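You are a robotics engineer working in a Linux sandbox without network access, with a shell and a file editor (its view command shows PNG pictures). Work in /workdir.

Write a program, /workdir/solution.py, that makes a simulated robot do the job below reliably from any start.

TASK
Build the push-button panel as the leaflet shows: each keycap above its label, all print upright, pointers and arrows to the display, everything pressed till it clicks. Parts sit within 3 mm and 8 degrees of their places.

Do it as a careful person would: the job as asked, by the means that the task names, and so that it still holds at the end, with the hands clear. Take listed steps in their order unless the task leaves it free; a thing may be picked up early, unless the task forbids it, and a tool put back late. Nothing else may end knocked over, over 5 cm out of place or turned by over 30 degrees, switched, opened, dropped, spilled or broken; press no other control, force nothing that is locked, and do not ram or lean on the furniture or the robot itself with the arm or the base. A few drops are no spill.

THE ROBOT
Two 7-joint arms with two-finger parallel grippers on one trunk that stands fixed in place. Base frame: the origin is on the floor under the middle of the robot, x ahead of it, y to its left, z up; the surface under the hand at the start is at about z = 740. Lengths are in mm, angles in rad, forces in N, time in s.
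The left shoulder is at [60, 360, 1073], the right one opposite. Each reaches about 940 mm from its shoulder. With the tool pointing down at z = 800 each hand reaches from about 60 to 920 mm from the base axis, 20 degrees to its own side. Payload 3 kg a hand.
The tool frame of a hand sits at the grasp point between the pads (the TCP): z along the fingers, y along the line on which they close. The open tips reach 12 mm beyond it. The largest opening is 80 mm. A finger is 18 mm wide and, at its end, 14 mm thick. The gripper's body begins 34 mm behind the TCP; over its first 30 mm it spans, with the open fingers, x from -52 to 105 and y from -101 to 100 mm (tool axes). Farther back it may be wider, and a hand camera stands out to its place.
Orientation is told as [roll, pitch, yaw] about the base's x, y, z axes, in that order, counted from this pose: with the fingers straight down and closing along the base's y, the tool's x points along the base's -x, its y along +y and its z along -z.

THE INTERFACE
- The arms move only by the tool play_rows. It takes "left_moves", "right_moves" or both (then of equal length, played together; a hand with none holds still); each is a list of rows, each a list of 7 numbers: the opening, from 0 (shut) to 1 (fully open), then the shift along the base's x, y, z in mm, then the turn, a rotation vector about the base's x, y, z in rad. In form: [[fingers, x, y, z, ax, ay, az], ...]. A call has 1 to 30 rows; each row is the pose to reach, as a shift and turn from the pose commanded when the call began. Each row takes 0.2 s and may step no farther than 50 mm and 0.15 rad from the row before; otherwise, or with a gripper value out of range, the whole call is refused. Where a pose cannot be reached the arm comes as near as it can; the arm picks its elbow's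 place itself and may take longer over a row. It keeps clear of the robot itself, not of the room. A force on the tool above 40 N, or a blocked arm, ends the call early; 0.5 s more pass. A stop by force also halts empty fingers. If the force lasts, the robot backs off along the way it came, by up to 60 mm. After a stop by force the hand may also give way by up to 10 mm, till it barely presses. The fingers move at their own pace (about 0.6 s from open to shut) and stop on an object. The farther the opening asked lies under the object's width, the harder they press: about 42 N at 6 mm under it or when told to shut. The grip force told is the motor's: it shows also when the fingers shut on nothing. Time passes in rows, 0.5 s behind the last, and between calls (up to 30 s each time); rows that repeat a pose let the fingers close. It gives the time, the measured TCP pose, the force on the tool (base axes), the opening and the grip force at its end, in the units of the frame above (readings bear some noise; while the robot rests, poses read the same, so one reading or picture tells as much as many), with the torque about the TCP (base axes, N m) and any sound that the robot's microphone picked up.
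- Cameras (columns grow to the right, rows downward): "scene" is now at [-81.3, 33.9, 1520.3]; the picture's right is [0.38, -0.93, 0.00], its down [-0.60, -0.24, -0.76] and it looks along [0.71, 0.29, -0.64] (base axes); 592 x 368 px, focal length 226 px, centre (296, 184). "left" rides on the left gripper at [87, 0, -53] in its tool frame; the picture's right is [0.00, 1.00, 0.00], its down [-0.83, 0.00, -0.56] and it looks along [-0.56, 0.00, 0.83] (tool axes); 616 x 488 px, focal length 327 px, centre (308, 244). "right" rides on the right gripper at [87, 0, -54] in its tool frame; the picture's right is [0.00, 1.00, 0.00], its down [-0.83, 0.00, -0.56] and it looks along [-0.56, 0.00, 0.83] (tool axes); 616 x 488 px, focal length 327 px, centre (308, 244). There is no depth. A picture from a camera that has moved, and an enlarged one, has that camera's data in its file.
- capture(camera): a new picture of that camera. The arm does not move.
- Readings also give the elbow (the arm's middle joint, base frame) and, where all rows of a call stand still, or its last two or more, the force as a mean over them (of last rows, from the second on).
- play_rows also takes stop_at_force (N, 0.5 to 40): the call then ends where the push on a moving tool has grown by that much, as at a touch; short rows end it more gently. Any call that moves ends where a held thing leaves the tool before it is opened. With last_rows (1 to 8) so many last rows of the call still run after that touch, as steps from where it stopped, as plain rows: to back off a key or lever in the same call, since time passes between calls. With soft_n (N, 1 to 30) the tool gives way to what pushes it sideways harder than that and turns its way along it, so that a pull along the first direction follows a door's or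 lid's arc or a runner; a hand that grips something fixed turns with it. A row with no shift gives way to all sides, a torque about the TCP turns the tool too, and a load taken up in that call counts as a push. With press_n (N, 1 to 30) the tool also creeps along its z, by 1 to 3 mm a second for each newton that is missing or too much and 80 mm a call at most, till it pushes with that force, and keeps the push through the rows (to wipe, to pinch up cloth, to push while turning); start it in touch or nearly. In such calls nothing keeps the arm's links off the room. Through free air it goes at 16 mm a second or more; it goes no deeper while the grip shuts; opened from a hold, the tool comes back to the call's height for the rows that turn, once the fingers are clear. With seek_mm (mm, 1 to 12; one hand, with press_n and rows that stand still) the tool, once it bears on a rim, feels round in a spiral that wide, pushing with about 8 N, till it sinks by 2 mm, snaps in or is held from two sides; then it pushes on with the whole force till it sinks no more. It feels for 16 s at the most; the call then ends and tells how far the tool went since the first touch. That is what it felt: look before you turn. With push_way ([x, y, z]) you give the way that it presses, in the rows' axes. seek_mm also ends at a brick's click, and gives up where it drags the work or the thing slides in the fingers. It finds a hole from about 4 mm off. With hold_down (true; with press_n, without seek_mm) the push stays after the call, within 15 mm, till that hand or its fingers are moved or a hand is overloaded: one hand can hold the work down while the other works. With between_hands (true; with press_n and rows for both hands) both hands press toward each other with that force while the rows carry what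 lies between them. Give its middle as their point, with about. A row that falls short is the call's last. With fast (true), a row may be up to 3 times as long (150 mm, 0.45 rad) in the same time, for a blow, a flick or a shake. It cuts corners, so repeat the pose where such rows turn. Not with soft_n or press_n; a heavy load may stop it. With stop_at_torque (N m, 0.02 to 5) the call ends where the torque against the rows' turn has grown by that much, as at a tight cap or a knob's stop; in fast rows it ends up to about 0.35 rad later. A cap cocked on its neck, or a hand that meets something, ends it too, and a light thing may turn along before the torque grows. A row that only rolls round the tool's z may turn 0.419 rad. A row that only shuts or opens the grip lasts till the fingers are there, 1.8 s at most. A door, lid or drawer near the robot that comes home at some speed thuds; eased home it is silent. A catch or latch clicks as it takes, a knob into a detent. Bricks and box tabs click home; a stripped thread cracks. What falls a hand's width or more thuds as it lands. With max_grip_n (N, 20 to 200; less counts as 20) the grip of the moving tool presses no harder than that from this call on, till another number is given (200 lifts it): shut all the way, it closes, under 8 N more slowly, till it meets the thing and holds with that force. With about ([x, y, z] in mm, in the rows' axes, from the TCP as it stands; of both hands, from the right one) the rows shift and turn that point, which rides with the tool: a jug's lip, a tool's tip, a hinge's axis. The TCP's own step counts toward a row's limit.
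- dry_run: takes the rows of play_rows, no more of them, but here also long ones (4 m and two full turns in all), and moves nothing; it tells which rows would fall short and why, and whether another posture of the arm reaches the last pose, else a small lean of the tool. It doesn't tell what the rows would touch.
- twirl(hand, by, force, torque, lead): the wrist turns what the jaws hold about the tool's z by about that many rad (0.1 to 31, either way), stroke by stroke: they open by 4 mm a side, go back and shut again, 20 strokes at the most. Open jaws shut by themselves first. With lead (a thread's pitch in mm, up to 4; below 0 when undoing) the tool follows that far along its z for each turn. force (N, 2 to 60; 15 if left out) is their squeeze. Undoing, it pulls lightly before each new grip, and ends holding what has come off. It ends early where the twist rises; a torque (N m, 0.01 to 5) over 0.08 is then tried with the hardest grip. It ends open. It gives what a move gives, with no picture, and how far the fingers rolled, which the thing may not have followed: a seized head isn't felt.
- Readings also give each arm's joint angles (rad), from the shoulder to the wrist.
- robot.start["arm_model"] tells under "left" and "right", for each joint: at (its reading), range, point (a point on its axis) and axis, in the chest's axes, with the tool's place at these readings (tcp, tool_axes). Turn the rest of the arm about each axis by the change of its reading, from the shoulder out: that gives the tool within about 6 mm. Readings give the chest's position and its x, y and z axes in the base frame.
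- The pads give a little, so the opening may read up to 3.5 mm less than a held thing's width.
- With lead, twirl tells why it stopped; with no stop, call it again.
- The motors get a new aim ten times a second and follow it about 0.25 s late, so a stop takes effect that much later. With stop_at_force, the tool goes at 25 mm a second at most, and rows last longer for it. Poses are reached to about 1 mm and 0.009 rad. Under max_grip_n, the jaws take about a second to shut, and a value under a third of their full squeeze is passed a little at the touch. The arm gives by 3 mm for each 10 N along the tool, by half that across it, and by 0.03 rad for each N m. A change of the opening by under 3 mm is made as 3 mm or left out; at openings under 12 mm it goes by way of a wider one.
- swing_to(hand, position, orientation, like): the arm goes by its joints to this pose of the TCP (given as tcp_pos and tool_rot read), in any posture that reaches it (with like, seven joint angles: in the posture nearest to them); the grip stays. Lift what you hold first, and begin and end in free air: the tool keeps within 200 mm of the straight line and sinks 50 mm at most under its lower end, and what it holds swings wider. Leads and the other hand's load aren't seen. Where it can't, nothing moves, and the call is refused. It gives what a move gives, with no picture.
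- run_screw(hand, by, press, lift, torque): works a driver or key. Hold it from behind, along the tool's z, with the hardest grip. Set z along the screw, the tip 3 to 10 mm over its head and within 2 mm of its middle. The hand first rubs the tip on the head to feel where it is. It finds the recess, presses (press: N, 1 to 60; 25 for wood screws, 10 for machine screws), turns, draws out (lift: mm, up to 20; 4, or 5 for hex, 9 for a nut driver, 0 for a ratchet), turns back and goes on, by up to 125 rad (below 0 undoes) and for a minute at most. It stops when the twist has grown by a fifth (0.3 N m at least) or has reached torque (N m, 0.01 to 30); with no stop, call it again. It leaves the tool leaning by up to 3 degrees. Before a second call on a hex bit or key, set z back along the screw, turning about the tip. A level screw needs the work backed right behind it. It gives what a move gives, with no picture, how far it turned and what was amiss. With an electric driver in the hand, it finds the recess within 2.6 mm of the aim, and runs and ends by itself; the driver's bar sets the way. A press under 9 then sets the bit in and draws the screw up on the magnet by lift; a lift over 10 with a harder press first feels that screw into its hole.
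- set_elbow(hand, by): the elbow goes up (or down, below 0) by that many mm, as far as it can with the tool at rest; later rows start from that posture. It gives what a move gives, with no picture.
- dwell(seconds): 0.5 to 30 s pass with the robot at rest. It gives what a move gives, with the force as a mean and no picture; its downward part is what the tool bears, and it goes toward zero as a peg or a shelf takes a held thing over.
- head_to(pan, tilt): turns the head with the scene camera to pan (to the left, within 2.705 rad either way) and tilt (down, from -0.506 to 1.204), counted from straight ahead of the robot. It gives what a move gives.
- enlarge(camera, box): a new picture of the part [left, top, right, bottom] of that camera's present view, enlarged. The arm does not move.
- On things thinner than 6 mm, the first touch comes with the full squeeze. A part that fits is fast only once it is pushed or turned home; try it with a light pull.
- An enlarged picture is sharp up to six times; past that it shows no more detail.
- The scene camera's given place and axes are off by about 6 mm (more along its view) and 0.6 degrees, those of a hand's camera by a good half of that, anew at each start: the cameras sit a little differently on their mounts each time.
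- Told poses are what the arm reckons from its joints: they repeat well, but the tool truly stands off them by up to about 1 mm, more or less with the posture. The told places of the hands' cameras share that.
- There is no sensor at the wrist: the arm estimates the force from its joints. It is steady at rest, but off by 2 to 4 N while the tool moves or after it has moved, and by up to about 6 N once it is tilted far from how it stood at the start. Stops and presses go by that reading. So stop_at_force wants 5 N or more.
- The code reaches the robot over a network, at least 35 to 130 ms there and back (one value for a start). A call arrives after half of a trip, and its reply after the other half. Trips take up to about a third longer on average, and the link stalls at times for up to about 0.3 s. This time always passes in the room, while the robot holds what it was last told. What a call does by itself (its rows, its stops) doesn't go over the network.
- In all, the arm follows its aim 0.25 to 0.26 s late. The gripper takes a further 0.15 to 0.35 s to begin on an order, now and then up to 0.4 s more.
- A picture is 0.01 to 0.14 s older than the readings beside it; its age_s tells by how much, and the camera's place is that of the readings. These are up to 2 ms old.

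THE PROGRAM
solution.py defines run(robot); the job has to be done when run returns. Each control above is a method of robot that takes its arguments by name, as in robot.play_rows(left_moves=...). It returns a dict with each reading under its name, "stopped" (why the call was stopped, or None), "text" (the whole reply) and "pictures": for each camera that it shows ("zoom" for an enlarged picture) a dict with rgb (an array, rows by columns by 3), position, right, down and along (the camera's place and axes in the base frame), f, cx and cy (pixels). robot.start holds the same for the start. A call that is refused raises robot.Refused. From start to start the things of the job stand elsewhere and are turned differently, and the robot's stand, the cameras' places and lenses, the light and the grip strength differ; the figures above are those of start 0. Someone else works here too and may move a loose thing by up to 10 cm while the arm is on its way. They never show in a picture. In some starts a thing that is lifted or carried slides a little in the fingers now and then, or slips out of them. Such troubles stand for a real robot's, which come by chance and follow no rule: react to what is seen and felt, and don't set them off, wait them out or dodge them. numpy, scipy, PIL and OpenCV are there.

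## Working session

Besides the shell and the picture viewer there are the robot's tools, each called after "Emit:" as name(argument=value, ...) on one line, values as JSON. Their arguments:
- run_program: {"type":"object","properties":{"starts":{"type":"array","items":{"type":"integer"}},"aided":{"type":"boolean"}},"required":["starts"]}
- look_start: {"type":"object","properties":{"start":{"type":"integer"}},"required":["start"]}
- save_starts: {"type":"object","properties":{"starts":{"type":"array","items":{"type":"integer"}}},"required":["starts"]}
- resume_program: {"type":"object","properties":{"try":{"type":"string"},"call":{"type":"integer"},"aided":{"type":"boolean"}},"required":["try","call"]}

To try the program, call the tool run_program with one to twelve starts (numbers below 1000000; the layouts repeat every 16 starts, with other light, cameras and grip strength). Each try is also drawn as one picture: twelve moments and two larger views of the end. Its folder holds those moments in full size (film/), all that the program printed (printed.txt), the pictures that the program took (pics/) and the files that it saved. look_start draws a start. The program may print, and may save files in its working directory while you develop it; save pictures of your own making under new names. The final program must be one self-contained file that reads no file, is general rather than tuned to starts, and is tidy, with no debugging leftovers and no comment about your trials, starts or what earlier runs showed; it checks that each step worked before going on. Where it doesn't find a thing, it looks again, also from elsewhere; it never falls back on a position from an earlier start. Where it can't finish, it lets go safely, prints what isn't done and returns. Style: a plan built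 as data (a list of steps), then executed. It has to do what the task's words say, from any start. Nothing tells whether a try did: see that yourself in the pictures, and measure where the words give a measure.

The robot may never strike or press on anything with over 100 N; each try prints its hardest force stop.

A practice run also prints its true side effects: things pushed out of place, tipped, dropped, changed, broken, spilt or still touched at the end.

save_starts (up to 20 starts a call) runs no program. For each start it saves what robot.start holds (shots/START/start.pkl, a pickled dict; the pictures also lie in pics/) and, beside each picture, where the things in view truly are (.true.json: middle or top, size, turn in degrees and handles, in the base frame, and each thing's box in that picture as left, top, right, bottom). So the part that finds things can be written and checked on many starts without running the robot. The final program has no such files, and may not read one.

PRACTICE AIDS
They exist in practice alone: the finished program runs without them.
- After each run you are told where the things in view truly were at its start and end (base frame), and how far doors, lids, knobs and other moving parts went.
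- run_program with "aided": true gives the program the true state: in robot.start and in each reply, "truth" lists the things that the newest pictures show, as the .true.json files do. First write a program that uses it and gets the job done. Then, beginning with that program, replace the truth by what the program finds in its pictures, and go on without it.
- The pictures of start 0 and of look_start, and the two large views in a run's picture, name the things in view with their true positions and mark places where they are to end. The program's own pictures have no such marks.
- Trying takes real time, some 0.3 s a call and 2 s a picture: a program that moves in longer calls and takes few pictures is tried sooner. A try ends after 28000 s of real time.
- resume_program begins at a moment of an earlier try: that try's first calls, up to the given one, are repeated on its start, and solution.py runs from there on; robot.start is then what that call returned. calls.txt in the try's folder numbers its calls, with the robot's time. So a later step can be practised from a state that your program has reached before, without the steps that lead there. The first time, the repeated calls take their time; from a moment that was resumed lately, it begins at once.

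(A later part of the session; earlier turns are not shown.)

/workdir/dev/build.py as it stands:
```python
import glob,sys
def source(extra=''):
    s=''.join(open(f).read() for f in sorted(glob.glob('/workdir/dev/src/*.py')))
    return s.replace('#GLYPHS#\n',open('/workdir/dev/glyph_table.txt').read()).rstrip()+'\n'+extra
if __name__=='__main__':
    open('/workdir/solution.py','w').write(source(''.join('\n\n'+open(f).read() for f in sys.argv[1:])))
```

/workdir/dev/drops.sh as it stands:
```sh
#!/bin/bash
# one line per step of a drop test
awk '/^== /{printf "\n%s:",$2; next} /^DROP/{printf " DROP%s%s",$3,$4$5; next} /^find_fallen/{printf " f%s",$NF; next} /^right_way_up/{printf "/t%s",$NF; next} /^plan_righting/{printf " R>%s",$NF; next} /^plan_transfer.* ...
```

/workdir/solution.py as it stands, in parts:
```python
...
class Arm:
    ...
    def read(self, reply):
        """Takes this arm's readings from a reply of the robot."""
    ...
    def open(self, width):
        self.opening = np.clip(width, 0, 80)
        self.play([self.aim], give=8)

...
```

```bash
cd /workdir/dev; cat src/g_bench.py
```

```text
# ---------------------------------------------------------------- the bench and the ways to move on it

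CLUTTER_HEIGHT = 25.0   # taken for whatever lies on the table and is not a part
RELEASES = (6, 4, 2.4)  # by how much the fingers may open to leave a part on the panel


def filled(low, high, step):
    """Points that fill a box."""
    return grid(*(np.linspace(a, b, 2 + int((b - a) / step)) for a, b in zip(low, high))).reshape(-1, 3)


def finger_points(opening):
    """Points on the undersides of both fingers."""
    finger = np.r_[filled((-9, 0, -TIP), (9, 14, -TIP), 4), filled((-9.5, 0, 0), (9.5, 14, 9), 10),
                   filled((-11, 21, 18), (11, 21, 18), 5), filled((-12, 28, 27), (12, 28, 27), 5)]
    finger = np.unique(finger, axis=0) + (0, opening / 2, 0)
    return np.r_[finger, finger * (1, -1, 1)]


def body_points(arm):
    """Points on the gripper's body, its camera and the wrist."""
    shell = [trace(oblong(*half), z, 10)[0] for half, z in
             [((14, 92), 34), ((20, 103), 46), ((32, 103), 100), ((48, 95, 48), 120), ((50, 50, 50), 200)]]
    sensor = filled((29, -18, 43), (53, 18, 88), 12)
    camera = apply(arm.mount, filled((-16, -16, -32), (16, 16, 3), 16))
    return np.concatenate([*shell, sensor, camera])


class Bench:
    """What is known of the work place: the panel, the leaflets, the parts and what else lies on the table."""

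    def __init__(self, panel):
        self.panel, self.parts = panel, []
        self.leaflets, self.leaflet_shares = {}, {}
        self.balks = []     # the hand's poses in which the fingers failed to take a part
        self.plane = apply(panel, grid(MAP_X, MAP_Y, [5 - PLATE_HEIGHT])[:, :, 0])
        self.clutter = np.zeros(self.plane.shape[:2], np.uint8)
        self.clutter_gap = np.full(self.clutter.shape, 1e3)
        self.table = panel[2, 3] - PLATE_HEIGHT

    def note_leaflets(self, view):
        """Keeps the best fit so far of each leaflet whose side is in the view."""
        for place in LEAFLET_PLACES:
            near = self.panel @ frame((*place, -PLATE_HEIGHT))
            sides = apply(near, grid([0, 30], [-LEAFLET_WIDTH / 2, LEAFLET_WIDTH / 2], [0]))
            if view.shows(sides, 40).all(0).any() and abs(near[0, 3] - view.eye[0]) < 300:
                pose, share = find_leaflet(view, near)
                if share > self.leaflet_shares.get(place, 0.5):
                    self.leaflets[place], self.leaflet_shares[place] = pose, share

    def fixed_bodies(self):
        """The panel and the leaflets, as the corners of convex bodies."""
        slabs = [apply(self.panel, grid((-a - 3, a + 3), (-b - 3, b + 3), (-PLATE_HEIGHT, top + 1)).reshape(-1, 3))
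                 for _, _, a, b, top in SLABS + [(0, 0, 62, 104, 8)]]
        depth, height = LEAFLET_LENGTH * np.sin(LEAFLET_LEAN), LEAFLET_LENGTH * np.cos(LEAFLET_LEAN)
        wedge = [(x, sign * (LEAFLET_WIDTH / 2 + 8), z) for x, z in [(-4, 0), (depth - 4, height), (depth + 40, 0)]
                 for sign in (1, -1)]
        return slabs + [apply(leaflet, wedge) for leaflet in self.leaflets.values()]

    def ground(self, points):
        """The height of the table or the panel's slabs under the points."""
        local = np.abs(apply(inv(self.panel), points)[..., :2])
        tops = [np.where((local < (a - 3, b - 3)).all(-1), top, -PLATE_HEIGHT) for _, _, a, b, top in SLABS]
        return self.panel[2, 3] + np.max(tops, axis=0)

    def cells(self, points):
        """The rows and columns of the table's map at which the points lie."""
        cells = np.rint((apply(inv(self.panel), points)[..., :2] - (MAP_X[0], MAP_Y[0])) / CELL).astype(np.int32)
        return np.clip(cells, 0, np.int32(self.clutter.shape) - 1)

    def forget_missing(self, seen, rough):
        """Forgets the loose parts in whose places a picture shows plain table."""
        for part in self.parts[:]:
            under = tuple(self.cells(apply(part.pose, filled(-part.shape.size / 2, part.shape.size / 2, 4))).T)
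            if not part.seated and seen[under].all() and rough[under].mean() < 0.1:
                self.parts.remove(part)

    def note_clutter(self, seen, rough):
        """Notes what a picture shows on the table besides the parts and their shadows."""
        self.clutter[seen] = cv2.morphologyEx(rough, cv2.MORPH_OPEN, np.ones((4, 4)))[seen]
        self.clear_round_parts()

    def clear_round_parts(self):
        for part in self.parts:
            cv2.fillConvexPoly(self.clutter, cv2.convexHull(self.cells(part.corners(13.0))[:, ::-1].copy()), 0)
        self.clutter_gap = cv2.distanceTransform(1 - self.clutter, cv2.DIST_L2, 3).clip(0, 99) * CELL

    def stands(self, part):
        """Whether the part stands upright on the table."""
        return part.tilt < 0.08 and part.pose[2, 3] < self.table + 3.5

    def lacks(self, name):
        """Whether fewer parts of that look are known than the panel takes."""
        alike = sum(part.name in (name, TWINS.get(name)) for part in self.parts)
        return alike < (2 if name in ("knob", "6", "9") else 1)

    def boxes(self, without):
        """What stands on the table, as rows of x, y, yaw, half x, half y, corner radius and top."""
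        rows = [(*apply(self.panel, (x, y, 0))[:2], heading(self.panel), a, b, 0, self.panel[2, 3] + top)
                for x, y, a, b, top in SLABS + FITTINGS]
        for part in self.parts:
            if part is not without:
                rows.append((*part.middle[:2], heading(part.pose), *part.shape.size[:2] / 2, part.shape.corner,
                             part.corners()[:, 2].max()))
        return np.array(rows)

    def clearance(self, points, boxes):
        """The least room that the points have sideways; a millimetre or two over a thing counts as room too."""
        def room(side, over):
            return np.maximum(side, 5 * over - 2).min(initial=99)

        gaps = [room(-99, points[:, 2] - self.table)]
        for leaflet in self.leaflets.values():
            x, y, z = apply(inv(leaflet), points).T
            front = (z - LEAFLET_RAISE) * np.sin(LEAFLET_LEAN) - x * np.cos(LEAFLET_LEAN)
            gaps.append(np.maximum(front, np.abs(y) - LEAFLET_WIDTH / 2 - 1).min())
        low = points[points[:, 2] < boxes[:, 6].max() + 5]
        if len(low):
            beside = self.clutter_gap[tuple(self.cells(low).T)]
            gaps.append(max(1.7, room(beside, low[:, 2] - self.table - CLUTTER_HEIGHT)))
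            span = norm(boxes[:, 3:5], axis=1)[:, None] + 30
            near = (boxes[:, :2] > low[:, :2].min(0) - span) & (boxes[:, :2] < low[:, :2].max(0) + span)
            boxes = boxes[near.all(1)]
            local = ((low[:, None, :2] - boxes[:, :2]) @ (1, 1j)) * np.exp(-1j * boxes[:, 2])
            out = np.abs([local.real, local.imag]) - (boxes[:, 3:5] - boxes[:, 5:6]).T[:, None]
            side = np.hypot(*np.maximum(out, 0)) + np.minimum(out.max(0), 0) - boxes[:, 5]
            gaps.append(room(side, low[:, None, 2] - boxes[:, 6]))
        return min(gaps)

    def route(self, arm, goal):
        """Poses that take the hand up, over and down to the goal, clear of everything; None if there are none."""
        carried = [apply(inv(arm.pose), arm.load.corners(1.0))] if arm.load else []
        points, at_goal = (np.concatenate([finger_points(opening), body_points(arm), *carried])
                           for opening in (max(arm.width, arm.opening), arm.width if arm.load else arm.opening))
        boxes = self.boxes(arm.load)
        if self.clearance(apply(goal, at_goal), boxes) < -1:
            return None
        for level, back in sorted(itertools.product((32, 45, 60, 80, 120), (0, 50, 100, 170)), key=sum):
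            tops = [moved(end, UP * max(0, self.table + level - apply(end, points)[:, 2].min()))
                    for end in (arm.aim, goal)]
            drawn = [moved(top, (-np.clip(top[0, 3] - 420, 0, back), 0, 0)) for top in tops]
            corners = [tops[0], *drawn, tops[1]]
            checks = [pose for a, b in zip(corners, corners[1:]) for pose in arm.line(a, b, 15)]
            if all(arm.stretch(pose) < STRETCH + 3 for pose in checks) and all(
                    self.clearance(apply(pose, points) - 4 * UP, boxes) > min(6, 1 + 0.1 * self.detour(pose, tops))
                    for pose in checks):
                poses = []
                for a, b in zip([arm.aim] + corners, corners + [goal]):
                    if not np.allclose(a, b):
                        poses += poses[-1:] + arm.line(a, b)
                return poses or [goal]
        return None

    @staticmethod
    def detour(pose, ends):
        """How far the hand has moved from the nearer of the ends."""
        return min(norm(shift) + 100 * norm(turn) for shift, turn in (between(end, pose) for end in ends))


@dataclass
class Transfer:
    """One way to take a part somewhere: grip is the hand's pose in the part's frame, goal the part's new pose."""
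    arm: Arm
    grip: np.ndarray
    width: float
    play: float
    cost: float
    goal: np.ndarray = None
    release: float = 0.0
    final: bool = False


SQUARE, LEANING, AWKWARD, FALLEN = range(4)
PITCHES = (0, 0.15, -0.15, 0.3, -0.3, 0.45, -0.45, 0.6, 0.75, 0.9)


def grips(part, style):
    """Ways to hold a standing part, as (hand's pose in its frame, width between the fingers, cost).

    An awkward grip lets the closing fingers turn the part or draw it sideways.
    """
    shape = part.shape
    count = 72 if style == AWKWARD else 24 if shape.round else 4
    pitches = PITCHES[:5] if style == SQUARE else PITCHES
    for yaw, pitch in itertools.product(np.arange(count) * 2 * pi / count, pitches):
        width = 2 * ((shape.size[:2] / 2 - shape.corner) @ np.abs([np.sin(yaw), np.cos(yaw)]) + shape.corner)
        height = 1.6 + TIP * np.cos(pitch) + 9 * abs(np.sin(pitch))
        cost = 12 * abs(pitch) - 2 * pitch + (0 if shape.round else 9 * abs(np.sin(2 * yaw)) ** 0.5)
        if width > 75:
            continue
        for share in (0, 0.5, -0.5, 1, -1) if style == AWKWARD and width < 50 else (0,):
            side = share * (36 - width / 2)
            span = width + 2 * abs(side)
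            yield frame((0, 0, height), yaw, pitch) @ frame((0, side, 0)), span, cost + span / 25 + abs(side) / 6


def fallen_grips(part):
    """Ways to hold a part that lies anyhow, given like those of a standing one."""
    for yaw in np.arange(48) * pi / 24:
        line = frame(yaw=yaw)[:3, 1]
        x, y, z = np.abs(line @ part.pose[:3, :3])
        askew = np.arccos(min(1, max(z, np.hypot(x, y) if part.shape.round else max(x, y))))
        width = np.ptp(part.corners() @ line)
        for pitch, depth in itertools.product(PITCHES, (6, 3, 0, -2.5)) if askew < 0.65 and width < 76 else ():
            hand = frame(part.middle, yaw, pitch) @ frame((0, 0, TIP - depth))
            yield inv(part.pose) @ hand, width, 15 * askew + 3 * abs(pitch) + 3 * 0.7 ** depth + width / 25


def hand_fit(bench, arm, hand, width, plays, boxes, least=0.5, doubt=0.0):
    """The best (cost, extra opening) with which the hand can stand at a pose round a part; None if it cannot.

    It needs more room than least; doubt tells by how much the hand may miss the pose.
    """
    if not arm.reaches(hand) or not arm.reaches(moved(hand, 40 * UP)):
        return None
    body = bench.clearance(apply(hand, np.r_[body_points(arm), finger_points(width)]), boxes)
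    options = []
    for play in plays if body > least else ():
        play = min(play, 80 - width)
        room = min(body, bench.clearance(apply(hand, finger_points(width + play)), boxes))
        if room > least:
            strain = max(0, arm.stretch(hand) - STRETCH + 15) / 6
            options.append((8 / np.clip(room - doubt + 1, 0.5, 6) + 8 / play + strain, play))
    return min(options, default=None)


def pickups(bench, arms, part, style):
    """The ways to pick a part up where it lies, the best first."""
    boxes, found, limit = bench.boxes(part), [], np.inf
    ways = sorted(fallen_grips(part) if style == FALLEN else grips(part, style), key=lambda way: way[2])
    plays = (12, 8, 5, 3) if style == FALLEN else (12, 8, 5)
    for (grip, width, cost), arm in itertools.product(ways, arms):
        hand = part.pose @ grip
        cost += 4 * sum(norm(balk[:3, 3] - hand[:3, 3]) < 15 and abs(balk[:3, 1] @ hand[:3, 1]) > 0.95
                        for balk in bench.balks)
        fit = cost < limit and hand_fit(bench, arm, hand, width, plays, boxes, doubt=1.0)
        if fit:
            found.append(Transfer(arm, grip, width, fit[1], cost + fit[0]))
            limit = min(limit, cost + fit[0] + (3 if style == AWKWARD else 20))
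    return sorted(found, key=lambda transfer: transfer.cost)


def best_transfer(bench, part, options, goals, plays):
    """The cheapest of the pickups that can also leave the part at one of the goals."""
    boxes, best = bench.boxes(part), None
    for option in options:
        if best and option.cost + 2 > best.cost:
            break
        for goal in goals:
            fit = hand_fit(bench, option.arm, goal @ option.grip, option.width, plays, boxes)
            if fit:
                turn = abs(option.arm.twist(goal @ option.grip) - option.arm.twist(part.pose @ option.grip))
                cost = option.cost + fit[0] + 0.2 * turn
                if not best or cost < best.cost:
                    best = replace(option, cost=cost, goal=goal, release=fit[1])
    return best


def free_spots(bench, part):
    """Places on the table in front of the panel where the part can be laid down, the roomiest first."""
    boxes = bench.boxes(part)
    spots = [apply(bench.panel, (x, y, -PLATE_HEIGHT)) for x in range(-150, -290, -25) for y in range(-200, 260, 25)]
    ring = np.concatenate([trace(oblong(r, r, r), 2, 8)[0] for r in (10, 25, 40)])

    def merit(spot):
        return min(bench.clearance(spot + ring, boxes), 15) - 0.03 * norm(spot[:2] - (520, 0))

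    return sorted(spots, key=lambda spot: -merit(spot))[:6]


def plan_righting(bench, arms, part):
    """How to take a fallen part to a free spot and leave it there as nearly upright as can be; or None."""
    spot, choices = free_spots(bench, part)[0], []
    for option, pitch in itertools.product(pickups(bench, arms, part, FALLEN), PITCHES):
        turned = replace(part, pose=frame(pitch=pitch) @ inv(option.grip))
        choices.append((option.cost + 3 * abs(pitch) + 30 * max(0.15, turned.topple), option, turned))
    for _, option, turned in sorted(choices, key=lambda choice: choice[0]):
        goals = [frame(spot + 2.5 * UP, k * pi / 4) @ moved(turned.pose, -turned.foot) for k in range(8)]
        if relay := best_transfer(bench, part, [option], goals, (10,)):
            return relay
    return None


def plan_transfer(bench, arms, part, seats):
    """How to take the part to one of its seats, or else to a spot from where that can be done; or None."""
    if not bench.stands(part):
        return plan_righting(bench, arms, part)
    direct = best_transfer(bench, part, pickups(bench, arms, part, SQUARE), seats, RELEASES)
    if direct and direct.cost < 17:
        return replace(direct, final=True)
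    options = pickups(bench, arms, part, LEANING)
    if not options or options[0].cost > 13:
        options = pickups(bench, arms, part, AWKWARD)
    for spot in free_spots(bench, part) if options else ():
        goals = [frame(spot, k * pi / 4) for k in range(8)]
        while relay := best_transfer(bench, part, options, goals, (10,)):
            here, part.pose = part.pose, relay.goal
            onward = best_transfer(bench, part, pickups(bench, arms, part, SQUARE), seats, RELEASES)
            part.pose = here
            if onward:
                better = not direct or max(onward.cost, relay.cost) < direct.cost - 3
                return relay if better else replace(direct, final=True)
            goals = [goal for goal in goals if goal is not relay.goal]
    return direct and replace(direct, final=True)
```

```bash
cd /workdir/dev; cat src/h_job.py
```

```text
# ---------------------------------------------------------------- the job

@dataclass(frozen=True)
class Step:
    """Fit the named part at a place of the panel. Its underside passes the height mouth and ends at depth."""
    part: str
    place: tuple
    mouth: float
    depth: float
    clicks: bool = True
    turns: int = 1

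    def seats(self, panel):
        """The poses in which the part is rightly fitted."""
        return [panel @ frame((*self.place, self.depth), 2 * pi * k / self.turns) for k in range(self.turns)]


def make_plan(stems):
    """The leaflet's steps in their order; stems tells which key stem bears which label."""
    return [
        Step("display", HEADER, 5, 0),
        Step("bezel", HEADER, 11.5, 0, turns=2),
        Step("blue ring", DIALS["TIME"], 8, 0, clicks=False),
        Step("orange ring", DIALS["POWER"], 8, 0, clicks=False),
        Step("knob", DIALS["TIME"], 17, 8.5),
        Step("knob", DIALS["POWER"], 17, 8.5),
        Step("spring", PEG, 7, 0, clicks=False, turns=24),
        Step("OPEN", PEG, 12.5, 0.4),
        *(Step(text, stems[text], 8, 3.2) for text in "1 2 3 4 5 6 7 8 9 STOP 0 START".split()),
    ]


def misplacement(part, seat, pose):
    """How far a part's pose is beside its seat, with 8 degrees counted as 3 mm, and how far above it."""
    shift, turn = between(seat, pose)
    askew = norm(turn[:2]) if part.name == "spring" else norm(turn)
    return max(norm(shift[:2]), 21.5 * askew), shift[2]


# Views of the panel that fix a camera's mount: the hand's yaw toward the other arm, its pitch, the distance.
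MOUNT_VIEWS = [(0, 0.1, 220), (1.55, 0, 150), (-1.2, 0, 150), (0, -0.3, 170), (0, 0, 150), (3, 0, 150), (3, 0.55, 160),
               (1.55, 0.5, 160)]
LABEL_GROUPS = [(-27, 61), (24, -61), (-46, -61)]
SURVEY_SPOTS = [(-60, 90), (-60, 370), (-340, 370), (-340, 90), (-190, 70)]


class Job:
    """The robot at the bench, and how far the work has come."""

    def __init__(self, robot):
        self.robot = robot
        self.arms = [Arm(robot, side) for side in ("left", "right")]
        self.bench = self.stems = self.labelled = None
        self.fitted = {}        # the part that each finished step has fitted
        self.losses = []        # the parts that were lost sight of, as they were then
        self.table_views = []   # for each picture of the first survey: the arm, the hand's pose, the view
        self.panel_view = None  # the same for the panel as it was before the present step
        self.busy = None        # the arm that was last at work

    # ---- getting about

    def travel(self, arm, goal):
        """Takes a hand to the goal, with the other one out of its way."""
        for other in self.arms:
            if other is not arm or arm.wound and not arm.load:
                self.park(other)
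        self.busy = arm
        self.follow(arm, goal)

    def follow(self, arm, goal):
        """Takes a hand to the goal by a way that is clear of the things on the bench."""
        for _ in range(2):
            poses = self.bench.route(arm, goal)
            if poses is None:
                raise Mishap("no clear way")
            stopped = arm.play(poses)["stopped"]
            if stopped:
                raise Mishap(stopped)
            if arm.arrived:
                return
        raise Mishap("the arm fell short")

    def park(self, arm):
        """Takes a hand aside, high over the table."""
        home = (600.0, arm.hand * 540.0, float(self.bench.table + 200))
        if norm(arm.pose[:3, 3] - home) > 20:
            try:
                self.follow(arm, frame(home))
            except Mishap:
                arm.rise(max(0, home[2] - arm.pose[2, 3]))
                arm.unwind(home)
        if arm.wound:
            arm.unwind(home)
        if norm(arm.pose[:3, 3] - home) > 20:
            raise Mishap(f"the {arm.side} arm is stuck")

    # ---- getting to know the bench

    def locate_panel(self):
        """A first pose of the panel, from the pictures at the start or else from a look round with the head."""
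        pictures = list(self.robot.start["pictures"].values())
        for pan in (0.0, 0.4, -0.4, None):
            fits = [find_panel(View(picture, camera_pose(picture)), frame((680, 0, 760)), 240, 0.13, 0)
                    for picture in pictures]
            pose, share = max(fits, key=lambda fit: fit[1])
            if share > 0.55:
                return frame((*pose[:2, 3], 760), heading(pose))
            if pan is not None:
                self.robot.head_to(pan=pan, tilt=0.8)
                pictures = [self.robot.capture(camera="scene")["pictures"]["scene"]]
        raise Mishap("the panel was not found")

    def sight_labels(self, arm, guess, rough):
        """The panel's exact pose as this camera sees it now, or None."""
        panel, share = find_panel(arm.look(), guess, *((45, 0.045, 16) if rough else (16, 0, 8)))
        if share < 0.4:
            return None
        views = [arm.look(apply(panel, (*group, 0)), 42) for group in LABEL_GROUPS]
        if self.stems is None:
            keypad = arm.look(apply(panel, (-11, -61, 0)), 70)
            self.stems = read_labels(keypad, refine([keypad], BARE_PANEL, panel)[0])
            if self.stems is None:
                return None
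            labels = {text: (x - LABEL_BELOW_STEM, y) for text, (x, y) in self.stems.items()}
            labels.update({text: (x - LABEL_BELOW_DIAL, y) for text, (x, y) in DIALS.items()})
            self.labelled = labelled_panel(labels)
        panel, share = refine(views, self.labelled, panel, FREE, reaches=(1.5, 1, 0.6, 0.4, 0.3, 0.3))
        return panel if share > 0.55 else None

    def calibrate(self, arm):
        """Finds where the hand's camera truly sits; gives the panel's pose by this arm's readings."""
        panel, sightings = self.bench.panel, []
        for yaw, pitch, distance in MOUNT_VIEWS:
            point = apply(panel, (-15, 15 * arm.hand - 10, 0))
            goal = arm.drawn_in(arm.viewpoint(point, distance, -arm.hand * yaw, pitch, 0.5))
            try:
                self.travel(arm, goal)
            except Mishap:
                continue
            seen = self.sight_labels(arm, panel, len(sightings) < 2)
            if seen is not None:
                camera = arm.pose @ arm.mount
                sightings.append((camera @ inv(arm.error), inv(camera) @ seen))
                error, panel, scatter = fit_camera(sightings, self.bench.panel)
                arm.set_camera(error)
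        if len(sightings) < 4 or scatter > 1.5:
            raise Mishap(f"the {arm.side} camera could not be set by the panel")
        return panel

    def scan(self, arm):
        """Takes a picture from where the hand is and notes the parts and other things that it shows on the table."""
        bench, view = self.bench, arm.look()
        if self.panel_view is None:
            self.table_views.append((arm, arm.aim, view))
        bench.note_leaflets(view)
        view.hide(bench.fixed_bodies())
        seen, rough = rough_patches(view, bench.plane)
        for outline in cv2.findContours(rough, cv2.RETR_EXTERNAL, cv2.CHAIN_APPROX_SIMPLE)[0]:
            cv2.fillPoly(rough, [outline], 1)
        bench.forget_missing(seen, rough)
        tried = np.uint8(~WORK_AREA)
        while True:
            view.masks = []
            view.hide([part.corners(3.0) for part in bench.parts])
            rough = cv2.morphologyEx(rough & view.shows(bench.plane), cv2.MORPH_OPEN, np.ones((3, 3)))
            outlines = cv2.findContours(rough & (1 - tried), cv2.RETR_EXTERNAL, cv2.CHAIN_APPROX_NONE)[0]
            outlines = [outline for outline in outlines if cv2.contourArea(outline) * CELL ** 2 > 25]
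            if not outlines:
                break
            cells = outlines[0][:, 0]
            cells = cells[norm(cells - cells[0], axis=1) * CELL < 95]
            (column, row), radius = cv2.minEnclosingCircle(cells)
            near, radius = bench.plane[int(row), int(column)], radius * CELL
            close = arm.look(near, max(radius + 14, 30))
            close.hide([part.corners(1.0) for part in bench.parts])
            part = identify(close, near - 5 * UP, max(10, radius * 0.8))
            if part and all(norm(part.middle - other.middle) > 10 for other in bench.parts):
                bench.parts.append(part)
            else:
                cv2.circle(tried, (int(column), int(row)), int(radius / CELL) + 2, 1, -1)
        bench.note_clutter(seen, rough)

    def scan_from(self, arm, eye):
        self.travel(arm, arm.drawn_in(frame(eye - arm.mount[:3, 3])))
        self.scan(arm)

    def nearest_arm(self, point):
        return min(self.arms, key=lambda arm: norm(arm.shoulder - point))

    def scan_round(self, point):
        self.scan_from(self.nearest_arm(point), np.array([max(point[0] - 140, 280), point[1], self.bench.table + 260]))

    def survey(self, arm):
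        for x, y in SURVEY_SPOTS:
            self.scan_from(arm, apply(self.bench.panel, (x, y * arm.hand, 280)))

    def note_panel(self):
        """Takes the picture against which a part that falls on the panel will show."""
        arm = self.busy
        arm.opening = 80.0
        self.travel(arm, arm.drawn_in(arm.viewpoint(self.bench.panel[:3, 3], 260, slant=0.5)))
        self.panel_view = arm, arm.aim, arm.look()

    def prepare(self):
        """Finds the panel, the cameras' true mounts and the parts."""
        self.bench = Bench(self.locate_panel())
        left, right = self.arms
        self.bench = Bench(self.calibrate(left))
        self.survey(left)
        right.set_world(self.bench.panel @ inv(self.calibrate(right)))
        self.survey(right)
        self.note_panel()

    # ---- finding a lost part

    def lose(self, part):
        """Forgets where a part is; it will be looked for round its last place."""
        self.bench.parts.remove(part)
        self.losses.append(part)

    def changes(self, lost):
        """Points at which the panel or the table has changed, those likeliest to be the lost part first."""
        bench, spots = self.bench, []
        over_panel = (np.abs(grid(MAP_X, MAP_Y)) < (92, 145)).all(2)
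        surface = bench.plane + (4 + (PLATE_HEIGHT + 10) * over_panel[..., None]) * UP
        for earlier in [self.panel_view, *self.table_views]:
            arm, hand, before = earlier
            with suppress(Mishap):
                arm.opening = 80.0
                self.travel(arm, hand)
                now, area = arm.look(), over_panel
                if earlier is not self.panel_view:
                    now.hide([part.corners(1.5) for part in bench.parts] + bench.fixed_bodies())
                    area = WORK_AREA & (unit(now.eye - surface)[..., 2] > 0.55)
                spots += new_spots(before, now, surface, area & now.shows(surface), lost.shape.radius)
        points = []
        for _, point in sorted(spots, key=lambda spot: -spot[0] / (200 + norm(spot[1] - lost.middle))):
            if all(norm(point - other) > 12 for other in points):
                points.append(point)
        return points

    def look_round(self, point, shape):
        """Close views of a point from up to three sides, without the edges of the known parts of that shape."""
        arm, views = self.nearest_arm(point), []
        alike = [part for part in self.bench.parts if part.shape.edges is shape.edges]
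        speck = grid(*3 * [(-1, 1)]).reshape(-1, 3)
        for yaw in (0, 1.3, -1.3, 2.5, -2.5):
            with suppress(Mishap):
                self.travel(arm, arm.drawn_in(arm.viewpoint(point, 180, -arm.hand * yaw, 0, 0.55)))
                view = self.close_view(arm, point, shape.radius + 26)
                view.hide([edge + speck for part in alike
                           for edge in apply(part.pose, shape.outline(apply(inv(part.pose), view.eye), False)[0])])
                views.append(view)
            if len(views) == 3:
                break
        return views

    def search_at(self, lost, points):
        """Looks closely at the points for the lost part, lying anyhow; notes it if it is seen."""
        best, found = 0.52, None
        for point in points:
            views = self.look_round(point, lost.shape)
            pose, share = find_fallen(views, lost.shape, point, 24, self.bench.ground) if views[1:] else (None, 0)
            if share > best:
                best, found = share, Part(lost.name, right_way_up(views, lost.shape, pose))
            if share > 0.68:
                break
        if found:
            self.bench.parts.append(found)
            self.bench.clear_round_parts()

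    def find_again(self, lost):
        """Looks for a lost part; right at its last place first, if it has been lost there before."""
        if sum(norm(other.middle - lost.middle) < 10 for other in self.losses) > 1:
            self.search_at(lost, [lost.middle])
        if self.bench.lacks(lost.name):
            self.scan_round(lost.middle)
        if self.bench.lacks(lost.name):
            self.search_at(lost, self.changes(lost)[:10])
```

```bash
cd /workdir/dev; cat src/i_work.py; cat hook.py e8.py
```

```text
    # ---- looking closely

    def close_view(self, arm, point, radius, subject=None):
        """An enlarged picture round a point, leaving out what the parts before it cover."""
        view = arm.look(point, radius)
        limit = norm((point - view.eye)[:2]) if subject else np.inf
        for part in self.bench.parts:
            if part is not subject and norm((part.middle - view.eye)[:2]) < limit:
                corners = part.corners(1.0)
                view.hide([corners], lambda points, top=corners[:, 2].max(): points[..., 2] < top)
        return view

    def sight(self, arm, part):
        """Looks at a loose part and notes how it stands now; forgets it if it is gone."""
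        view = self.close_view(arm, part.middle, part.shape.radius + 8, part)
        found = identify(view, part.pose[:3, 3], 9, [names for names in FAMILIES if part.name in names])
        if not found:
            self.lose(part)
            raise Mishap(f"the {part.name} is no longer there")
        part.name, part.pose = found.name, refine([view], found.shape, found.pose, UPRIGHT)[0]
        part.sightings += 1

    def check_hold(self, arm):
        """Finds how the part sits in the fingers."""
        part = arm.load
        view = arm.look(part.middle, part.shape.radius + 8)
        slid = [arm.pose @ frame((0, 0, z), pitch=pitch) @ arm.hold
                for z in (1, -2, -5) for pitch in np.linspace(-0.4, 0.4, 9)]
        pose = locate(view, part.shape, part.pose, slid)
        if pose is None:
            raise Mishap(f"the {part.name} sits badly in the fingers")
        part.pose, arm.hold = pose, inv(arm.pose) @ pose

    def seat_here(self, arm, step, seat):
        """The seat's pose as the camera sees it from here, by the print on the panel round it."""
        panel = self.bench.panel
        view = self.close_view(arm, apply(panel, (*step.place, 0)), 62)
        pose, share = refine([view], self.labelled, panel, (1, 1, 0.3, 0.002, 0.002, 0.004), (1.2, 0.7, 0.4, 0.3))
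        return pose @ inv(panel) @ seat if share > 0.4 else seat

    def inspect(self, arm, step, part, goal):
        """Looks how a part stands that was left at its seat; gives how far it is beside and above it."""
        seat = self.seat_here(arm, step, goal)
        view = self.close_view(arm, apply(seat, part.shape.middle), part.shape.radius + 8, part)
        pose = locate(view, part.shape, part.pose, [moved(seat, z * UP) for z in (0, 2.5, 5)])
        if pose is None:
            self.lose(part)
            raise Mishap(f"the {part.name} is not at its place")
        part.pose = pose
        return misplacement(part, seat, pose)

    # ---- handling a part

    def as_planned(self, part, transfer):
        """Whether a close look shows a standing part as the transfer takes it to be."""
        name, planned = part.name, part.pose
        self.sight(transfer.arm, part)
        shift, turn = between(planned, part.pose)
        if name == "spring":
            spin, turn = frame(yaw=turn[2]), 0 * turn
            transfer.grip, transfer.goal = inv(spin) @ transfer.grip, transfer.goal @ spin
        return part.name == name and norm(shift) < 3 and norm(turn) < 0.08

    def pick(self, part, transfer):
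        """Takes the part up; False if the transfer has to be planned anew."""
        arm, size, standing = transfer.arm, part.shape.size, self.bench.stands(part)
        arm.opening = transfer.width + transfer.play
        hand = part.pose @ transfer.grip
        self.travel(arm, moved(hand, (28 + 90 * max(0, hand[2, 0])) * UP))
        if standing and not self.as_planned(part, transfer):
            return False
        hand = part.pose @ transfer.grip
        arm.move(moved(hand, (np.ptp(part.corners()[:, 2]) + 3) * UP))
        arm.lower(hand, 3.0)
        narrow = transfer.width if transfer.final else min(size[:2] if standing else size)
        blocked = norm(between(arm.pose, hand)[0]) > 2.2
        if not blocked:
            arm.open(narrow - 7)
        if blocked or not narrow - 3.5 < arm.width < transfer.width + 1.5:
            arm.open(transfer.width + transfer.play)
            arm.rise(28)
            self.bench.balks.append(hand)
            self.lose(part)
            raise Mishap(f"the fingers did not get round the {part.name}")
        if standing and not transfer.final and not part.shape.round and np.abs(size[:2] - arm.width).min() < 2:
            part.pose = part.pose @ frame(yaw=wrap(4 * heading(transfer.grip)) / 4)
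        hold = inv(arm.pose) @ part.pose
        hold[1, 3] -= apply(hold, part.shape.middle)[1]
        arm.load, arm.hold, part.pressed = part, hold, False
        return True

    def let_go(self, arm, play):
        """Opens the fingers by play beyond the part's width and draws them up."""
        arm.load = None
        arm.open(arm.width + 1 + play)
        arm.rise(28)

    def lay_down(self, arm, goal):
        """Leaves the held part on the table."""
        part = arm.load
        self.travel(arm, moved(goal, 20 * UP) @ inv(arm.hold))
        if part.tilt < 0.05:
            with suppress(Mishap):
                self.check_hold(arm)
        arm.lower(moved(goal, -2 * UP) @ inv(arm.hold))
        arm.ease()
        self.let_go(arm, 10)
        if part.tilt < 0.1:
            part.pose = frame((*part.pose[:2, 3], self.bench.table), heading(part.pose))
        else:
            self.lose(part)

    def insert(self, step, transfer):
        """Brings the held part to its place and presses it home."""
        arm, part, seat = transfer.arm, transfer.arm.load, transfer.goal

        def hand_at(height):
            return moved(seat, (height - step.depth) * UP) @ inv(arm.hold)

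        def sunk():
            return part.pose[2, 3] < seat[2, 3] + 2.8

        self.travel(arm, hand_at(30))
        arm.clicked = False
        for _ in range(3):
            self.check_hold(arm)
            arm.move(hand_at(step.mouth + 10))
            seat = self.seat_here(arm, step, transfer.goal)
            self.check_hold(arm)
            hand = transfer.goal @ inv(arm.hold)
            fit = hand_fit(self.bench, arm, moved(hand, UP), transfer.width, RELEASES, self.bench.boxes(part), -1.0)
            if not fit:
                break
            arm.move(hand_at(step.mouth + 2.5))
            arm.lower(hand_at(step.depth - 1))
            if not sunk():
                arm.feel_in()
            if sunk():
                arm.push(33 if step.clicks else 10)
                self.let_go(arm, min(fit[1], transfer.release))
                return
            arm.rise(10)
        raise Mishap(f"the {part.name} does not go on")

    def press(self, arm, part):
        """Presses a part that stands on its place home with the fingertips."""
        shape = part.shape
        arm.opening = 2 * shape.hole[0] + 1 if shape.hole else 0
        tops = [part.pose @ frame((0, 0, shape.size[2] + TIP), yaw) for yaw in (pi / 2, -pi / 2, 0, pi)]
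        top = min(tops[:2] if shape.hole else tops, key=lambda pose: norm(between(arm.pose, pose)[1]))
        self.travel(arm, moved(top, 8 * UP))
        arm.clicked, part.pressed = False, True
        arm.lower(moved(top, -2 * UP))
        arm.push(36)
        arm.rise(8)
        arm.open(60)
        arm.rise(12)

    # ---- carrying out a step

    def loose_part(self, step):
        """A loose part that looks like the step's, or else one that may do so on a closer look."""
        loose = [part for part in self.bench.parts if not part.seated]
        for part in loose:
            if part.name == step.part:
                return part
        for part in loose:
            if part.name == TWINS.get(step.part) and part.sightings < 2:
                part.name, part.pose = step.part, part.pose @ frame(yaw=pi)
                return part
        return None

    def choose(self, step):
        """The loose part for a step. Looks for a lost part first, and over the whole table if none is known."""
        if self.losses and self.bench.lacks(self.losses[-1].name):
            self.find_again(self.losses[-1])
        for arm in self.arms:
            if not self.loose_part(step):
                self.survey(arm)
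        if not self.loose_part(step):
            raise Mishap(f"the {step.part} was not found")
        return self.loose_part(step)

    def attempt(self, step, part):
        """Takes the part a stage nearer to being fitted."""
        seats = step.seats(self.bench.panel)
        seat = min(seats, key=lambda seat: misplacement(part, seat, part.pose))
        if misplacement(part, seat, part.pose)[0] < 3.5 and not part.pressed:
            self.press(self.busy, part)
        else:
            transfer = plan_transfer(self.bench, self.arms, part, seats)
            if transfer is None:
                self.lose(part)
                raise Mishap(f"no way to take the {step.part}")
            if not self.pick(part, transfer):
                return
            if not transfer.final:
                self.lay_down(transfer.arm, transfer.goal)
                return
            self.insert(step, transfer)
            seat = transfer.goal
        beside, above = self.inspect(self.busy, step, part, seat)
        home = part.pressed and above < 1.3 if step.clicks else above < 1.8
        if self.busy.clicked or home and beside < 2.5:
            part.pose, part.seated, self.fitted[step] = seat, True, part

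    def free_hands(self):
        """Puts down what a hand still holds, and notes what one has lost."""
        for arm in self.arms:
            if arm.load and arm.holding:
                if arm.wound:
                    self.park(arm)
                self.lay_down(arm, moved(arm.load.pose, free_spots(self.bench, arm.load)[0] - arm.load.foot))
            elif arm.load:
                self.lose(arm.load)
                arm.load = None

    def carry_out(self, step):
        """Works at a step till its part is fitted."""
        trouble = f"the {step.part} does not stay at its place"
        for _ in range(14):
            try:
                self.free_hands()
                self.attempt(step, self.choose(step))
            except Mishap as mishap:
                trouble = str(mishap)
            if step in self.fitted:
                with suppress(Mishap):
                    self.note_panel()
                return
        raise Mishap(trouble)

    def review(self):
        """Looks at the finished panel, and takes back each step whose printed part is not seen at its place."""
        unseen = {step: part for step, part in self.fitted.items() if part.shape.ink and part.shape is not RING}
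        for arm in self.arms[::-1]:
            point = apply(self.bench.panel, (0, 61 * arm.hand, 10))
            self.travel(arm, arm.drawn_in(arm.viewpoint(point, 190, 0, 0.1)))
            view = arm.look(point, 80)
            panel = refine([view], self.labelled, self.bench.panel, LEVEL, (2, 1, 0.6, 0.4))[0]
            for step, part in list(unseen.items()):
                seat = panel @ inv(self.bench.panel) @ part.pose
                pose = refine([view], part.shape, seat)[0]
                if misplacement(part, seat, pose)[0] < 3 and print_match(view, part.shape, [pose])[0] > 0.5:
                    del unseen[step]
        for step in unseen:
            del self.fitted[step]

    def finish(self):
        """Leaves both hands empty and clear of the work."""
        with suppress(Mishap):
            self.free_hands()
        for arm in self.arms:
            if arm.load:
                with suppress(Mishap):
                    arm.lower(moved(arm.aim, (self.bench.table - arm.load.foot[2]) * UP))
                self.let_go(arm, 6)
            with suppress(Mishap):
                self.park(arm)


def run(robot):
    job, plan = Job(robot), []
    try:
        job.prepare()
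        plan = make_plan(job.stems)
        for step in plan:
            job.carry_out(step)
        job.review()
    except (Mishap, robot.Refused) as trouble:
        print(f"Stopped: {trouble}.")
    if job.bench:
        with suppress(robot.Refused):
            job.finish()
    undone = [step.part for step in plan if step not in job.fitted] if plan else ["the whole panel"]
    print(f"Not done: {', '.join(undone)}." if undone else "The panel is built.")
import pickle, sys as _sys, time as _time
LOG = []
def note(*a):
    with open('notes.txt', 'a') as f: print(*a, file=f)
np.set_printoptions(precision=2, suppress=True, linewidth=200)
def extra(r):
    return ' | '.join(l for l in r['text'].split('\n') if not l.startswith(('stop','left_','right_','chest','head','time','left joints','right joints')))
_View = View.__init__
def _init(self, picture, pose):
    _View(self, picture, pose); self.picture = picture
View.__init__ = _init
_look = Arm.look
def _look2(arm, *a):
    v = _look(arm, *a); fr = _sys._getframe(1)
    while fr.f_code.co_name.startswith(('<', 'close_view')): fr = fr.f_back
    LOG.append(dict(tag=fr.f_code.co_name, pic={k: x for k, x in v.picture.items() if k != 'rgb'}, n=len(LOG), side=arm.side, pose=arm.pose.copy(), mount=arm.mount.copy(), width=arm.width, args=a, to_world=arm.to_world, step=STATE.get('step')))
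    return v
Arm.look = _look2
STATE = {}
def _trace(name, show, owner=None):
    f = getattr(owner, name) if owner else globals()[name]
    def g(*a, **k):
        try: r = f(*a, **k)
        except Exception as e:
            note('  !', name, repr(e)); raise
        t = show(r, *a, **k)
        if t is not None: note(name, *t)
        return r
    setattr(owner, name, g) if owner else globals().__setitem__(name, g)
_trace('fit_camera', lambda r, s, p: (len(s), r[0][:3, 3], r[1][:3, 3], round(heading(r[1]) * 1000, 1), round(r[2], 2)) if len(s) > 6 else None)
_trace('sight_labels', lambda r, *a: LOG[-1].update(seen=r) or (('none',) if r is None else None), Job)
_trace('follow', lambda *a, **k: None, Job)
def save(job, **k):
    b = job.bench
    pickle.dump(dict(log=LOG, panel=b.panel, stems=job.stems, leaflets=b.leaflets, clutter=b.clutter, parts=[(p.name, p.pose) for p in b.parts], moves=MOVES, mounts={a.side: a.mount for a in job.arms}, to_world=job.arms[1].to_world, start={k: v for k, v in job.robot.start.items()}, **k), open('log.pkl', 'wb'))
def _wrap_robot(robot):
    f = robot.play_rows
    class R:
        def __getattr__(s, k): return getattr(robot, k)
        def play_rows(s, **k):
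            r = f(**k); STATE['reply'] = r; return r
    return R()
_play = Arm.play
MOVES = []
def _play2(arm, poses, *a, **k):
    try: r = _play(arm, poses, *a, **k)
    except Mishap:
        note('LOST', arm.pose[:3, 3], arm.width, extra(STATE['reply'])[:300], STATE['reply']['stopped']); raise
    fr = _sys._getframe(1); tag = fr.f_code.co_name + '<' + fr.f_back.f_code.co_name
    MOVES.append(dict(tag=tag, step=STATE.get('step'), side=arm.side, goal=poses[-1], joints=arm.joints, pose=arm.pose, force=arm.force, width=arm.width, t=r['time'], text=extra(r), stopped=r['stopped']))
    if STATE.get('step'):
        sh, tu = between(poses[-1], arm.pose)
        note(f"    {r['time']:.1f} {arm.side[0]} {tag:18s}", arm.pose[:3, 3], 'err', sh, (tu * 1000).round(), 'F', arm.force.round(1), 'w', arm.width, np.round(arm.joints, 1) if 'follow' in tag else '', extra(r)[:200], (r['stopped'] or '')[:90].replace('the force on the tool ',''))
    return r
Arm.play = _play2
def _p(T): return f"{T[:3, 3]} {np.degrees(Rotation.from_matrix(T[:3, :3]).as_euler('xyz')).round(1)}"
_trace('plan_transfer', lambda t, b, a, p, s: (p.name, _p(p.pose), t and (t.arm.side, _p(t.grip), t.play, t.release, round(t.cost, 1), t.final)))
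_trace('sight', lambda r, j, a, p: LOG[-1].update(part=(p.name, p.pose)) or (p.name, _p(p.pose)), Job)
_trace('check_hold', lambda r, j, a: LOG[-1].update(part=(a.load.name, a.load.pose)) or (_p(a.hold),), Job)
_trace('pick', lambda r, j, p, t: (r, r and _p(t.arm.hold)), Job)
_trace('seat_here', lambda r, j, a, s, g: LOG[-1].update(seen=r @ inv(g) @ j.bench.panel, parts=[(p.name, p.pose) for p in j.bench.parts]) or (between(g, r)[0], (between(g, r)[1] * 1000).round(1)), Job)
_trace('inspect', lambda r, j, a, st, p, s: LOG[-1].update(part=(p.name, p.pose), seat=s) or (np.round(r, 1), 'CLICK' if a.clicked else 'silent'), Job)
_trace('unwind', lambda r, a, p: (a.side, a.pose[:3, 3], a.joints), Arm)
for _n in ('attempt', 'free_hands', 'choose', 'scan_round'): _trace(_n, lambda *a: None, Job)
_trace('press', lambda r, j, a, p: (a.clicked,), Job)
_trace('feel_in', lambda r, a: (a.load.pose[:3, 3],), Arm)
_carry = Job.carry_out
def _carry2(job, step):
    if not STATE.get('first'): STATE['first'] = [(p.name, p.pose) for p in job.bench.parts]; note(len(STATE['first']), 'parts')
    STATE['step'] = step.part; note('==', step.part, round(_time.process_time())); _carry(job, step)
Job.carry_out = _carry2
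_init0 = Job.__init__
def _init1(job, robot): _init0(job, robot); STATE['job'] = job
Job.__init__ = _init1
_run = run
def run(robot):
    try: _run(_wrap_robot(robot))
    finally:
        if STATE['job'].bench: save(STATE['job'], first=STATE.get('first'))
_trace('find_fallen', lambda r, v, s, n, *a: LOG[-1].update(fallen=(STATE['job'].losses[-1].name, r[0], len(v)), near=n, parts=[(p.name, p.pose) for p in STATE['job'].bench.parts]) or (len(v), n, apply(r[0], s.middle), round(r[1], 2)))
_trace('right_way_up', lambda r, v, s, p: LOG[-1].update(fallen=(STATE['job'].losses[-1].name, r, len(v))) or ('tilt', round(np.degrees(np.arccos(np.clip(r[2, 2], -1, 1))))))
_trace('plan_righting', lambda t, b, a, p: t and ('hand', _p(p.pose @ t.grip), 'w', round(t.width), 'to', round(np.degrees(np.arccos(np.clip(t.goal[2, 2], -1, 1))))))
```

```bash
cd /workdir/dev; python build.py hook.py e8.py e13.py; python -c "import ast;ast.parse(open('/workdir/solution.py').read())"
```

```text
(no output)
```

Emit:
run_program(starts=[49])

```text
start 49: the program ran to its end; ended at 2066 s after 1299 calls; force stops 0; side effects: none; picture: runs/033_start49/film.png
truly, at the start (base frame, mm): time dial ring middle [816.0, 348.0, 744.0], turned 43.0 degrees; power dial ring middle [717.0, 282.0, 744.0], turned -147.0 degrees; button spring middle [809.0, 252.0, 746.0], turned 64.0 degrees; seven keycap middle [584.0, -198.0, 746.0], turned 158.0 degrees; start keycap middle [766.0, -187.0, 746.0], turned -136.0 degrees; two keycap middle [686.0, -169.0, 746.0], turned 175.0 degrees; four keycap middle [535.0, 93.0, 746.0], turned 67.0 degrees; nine keycap middle [559.0, -5.0, 746.0], turned 16.0 degrees; zero keycap middle [832.0, 119.0, 746.0], turned -158.0 degrees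; stop keycap middle [433.0, -34.0, 746.0], turned -167.0 degrees; one keycap middle [469.0, -265.0, 746.0], turned 148.0 degrees; six keycap middle [813.0, -144.0, 746.0], turned 90.0 degrees; three keycap middle [559.0, -123.0, 746.0], turned -155.0 degrees; eight keycap middle [875.0, -281.0, 746.0], turned 135.0 degrees; five keycap middle [578.0, -69.0, 746.0], turned -165.0 degrees; pointer knob middle [474.0, 66.0, 749.0], turned -19.0 degrees
truly, at the end (base frame, mm): time dial ring middle [716.0, 146.0, 764.0], turned -90.0 degrees; power dial ring middle [716.0, 86.0, 764.0], turned -90.0 degrees; seven keycap middle [701.0, 30.0, 769.0], turned -90.0 degrees; start keycap middle [766.0, -187.0, 746.0], turned -136.0 degrees; two keycap middle [771.0, -6.0, 769.0], turned -90.0 degrees; four keycap middle [736.0, 30.0, 769.0], turned -90.0 degrees; nine keycap middle [559.0, -5.0, 746.0], turned 16.0 degrees; zero keycap middle [832.0, 119.0, 746.0], turned -158.0 degrees; stop keycap middle [433.0, -34.0, 746.0], turned -167.0 degrees; one keycap middle [771.0, 30.0, 769.0], turned -90.0 degrees; six keycap middle [736.0, -42.0, 769.0], turned -90.0 degrees; three keycap middle [771.0, -42.0, 769.0], turned -90.0 degrees; eight keycap middle [713.0, 1.0, 771.0], turned 113.0 degrees; five keycap middle [736.0, -6.0, 769.0], turned -90.0 degrees; pointer knob middle [716.0, 86.0, 778.0], turned -90.0 degrees; pointer knob middle [716.0, 146.0, 778.0], turned -90.0 degrees
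Stopped: no way to take the 8.
Not done: 8, 9, STOP, 0, START.
```

```bash
cd /workdir/dev; ./drops.sh 033_start49 900
```

```text
display: pick DROP[-8.118.] f0.89/t14 R>6 pick pick [0.2-0.3]
bezel: pick DROP[48.142.] f0.8/t5 R>5 pick replan replan replan pick [0.30.3]CLICK
blue: pick DROP[31.151.] pick [0.5-0.2]
orange: replan pick DROP[1.101.] f0.88/t9 R>9 pick pick [0.30.1]silent
knob: pick DROP[1.91.] f0.76/t1 NOWAY !(no way to take the knob) press [0.50.2]CLICK
knob: pick DROP[-48.27.] f0.75/t1 R>1 pick pick [0.80.7]CLICK
spring: pick DROP[20.129.] pick [0.60.5]silent
OPEN: pick DROP[22.153.] f0.69/t90 R>21 pick f0.96/t1 pick [0.50.4]CLICK
1: pick DROP[-37.-115.] pick [0.30.7]CLICK
2: pick DROP[12.-145.] f0.95/t20 R>12 pick f0.96/t1 pick [1.10.6]CLICK
3: pick DROP[-61.-141.] pick pick [0.80.9]CLICK
4: pick DROP[-73.5.] pick [0.50.7]CLICK
5: pick DROP[-0.-69.] f0.97/t180 R>103 pick f0.75/t90 R>12 pick f0.82/t1 pick pick [0.70.7]CLICK
6: pick pick DROP[-15.-90.] f0.86/t8 R>8 pick f0.82/t0 pick [0.80.6]CLICK
7: pick DROP[-45.-84.] pick [0.70.7]CLICK
8: pick DROP[-13.-62.] f0.92/t68 NOWAY !(no way to take the 8) f0.91/t67 NOWAY !(no way to take the 8) f0.86/t68 NOWAY !(no way to take the 8) f0.76/t66 NOWAY !(no way to take the 8) f0.95/t68 NOWAY !(no way to take the 8) f0.93/t68 NOWAY !(no way to take the 8) f0.86/t68 NOWAY !(no way to take the 8) f0.95/t68 NOWAY !(no way to take the 8) f0.85/t68 NOWAY !(no way to take the 8) f0.74/t68 NOWAY !(no way to take the 8) f0.8/t68 NOWAY !(no way to take the 8) f0.86/t68 NOWAY !(no way to take the 8) f0.95/t68 NOWAY !(no way to take the 8) FAILED
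```

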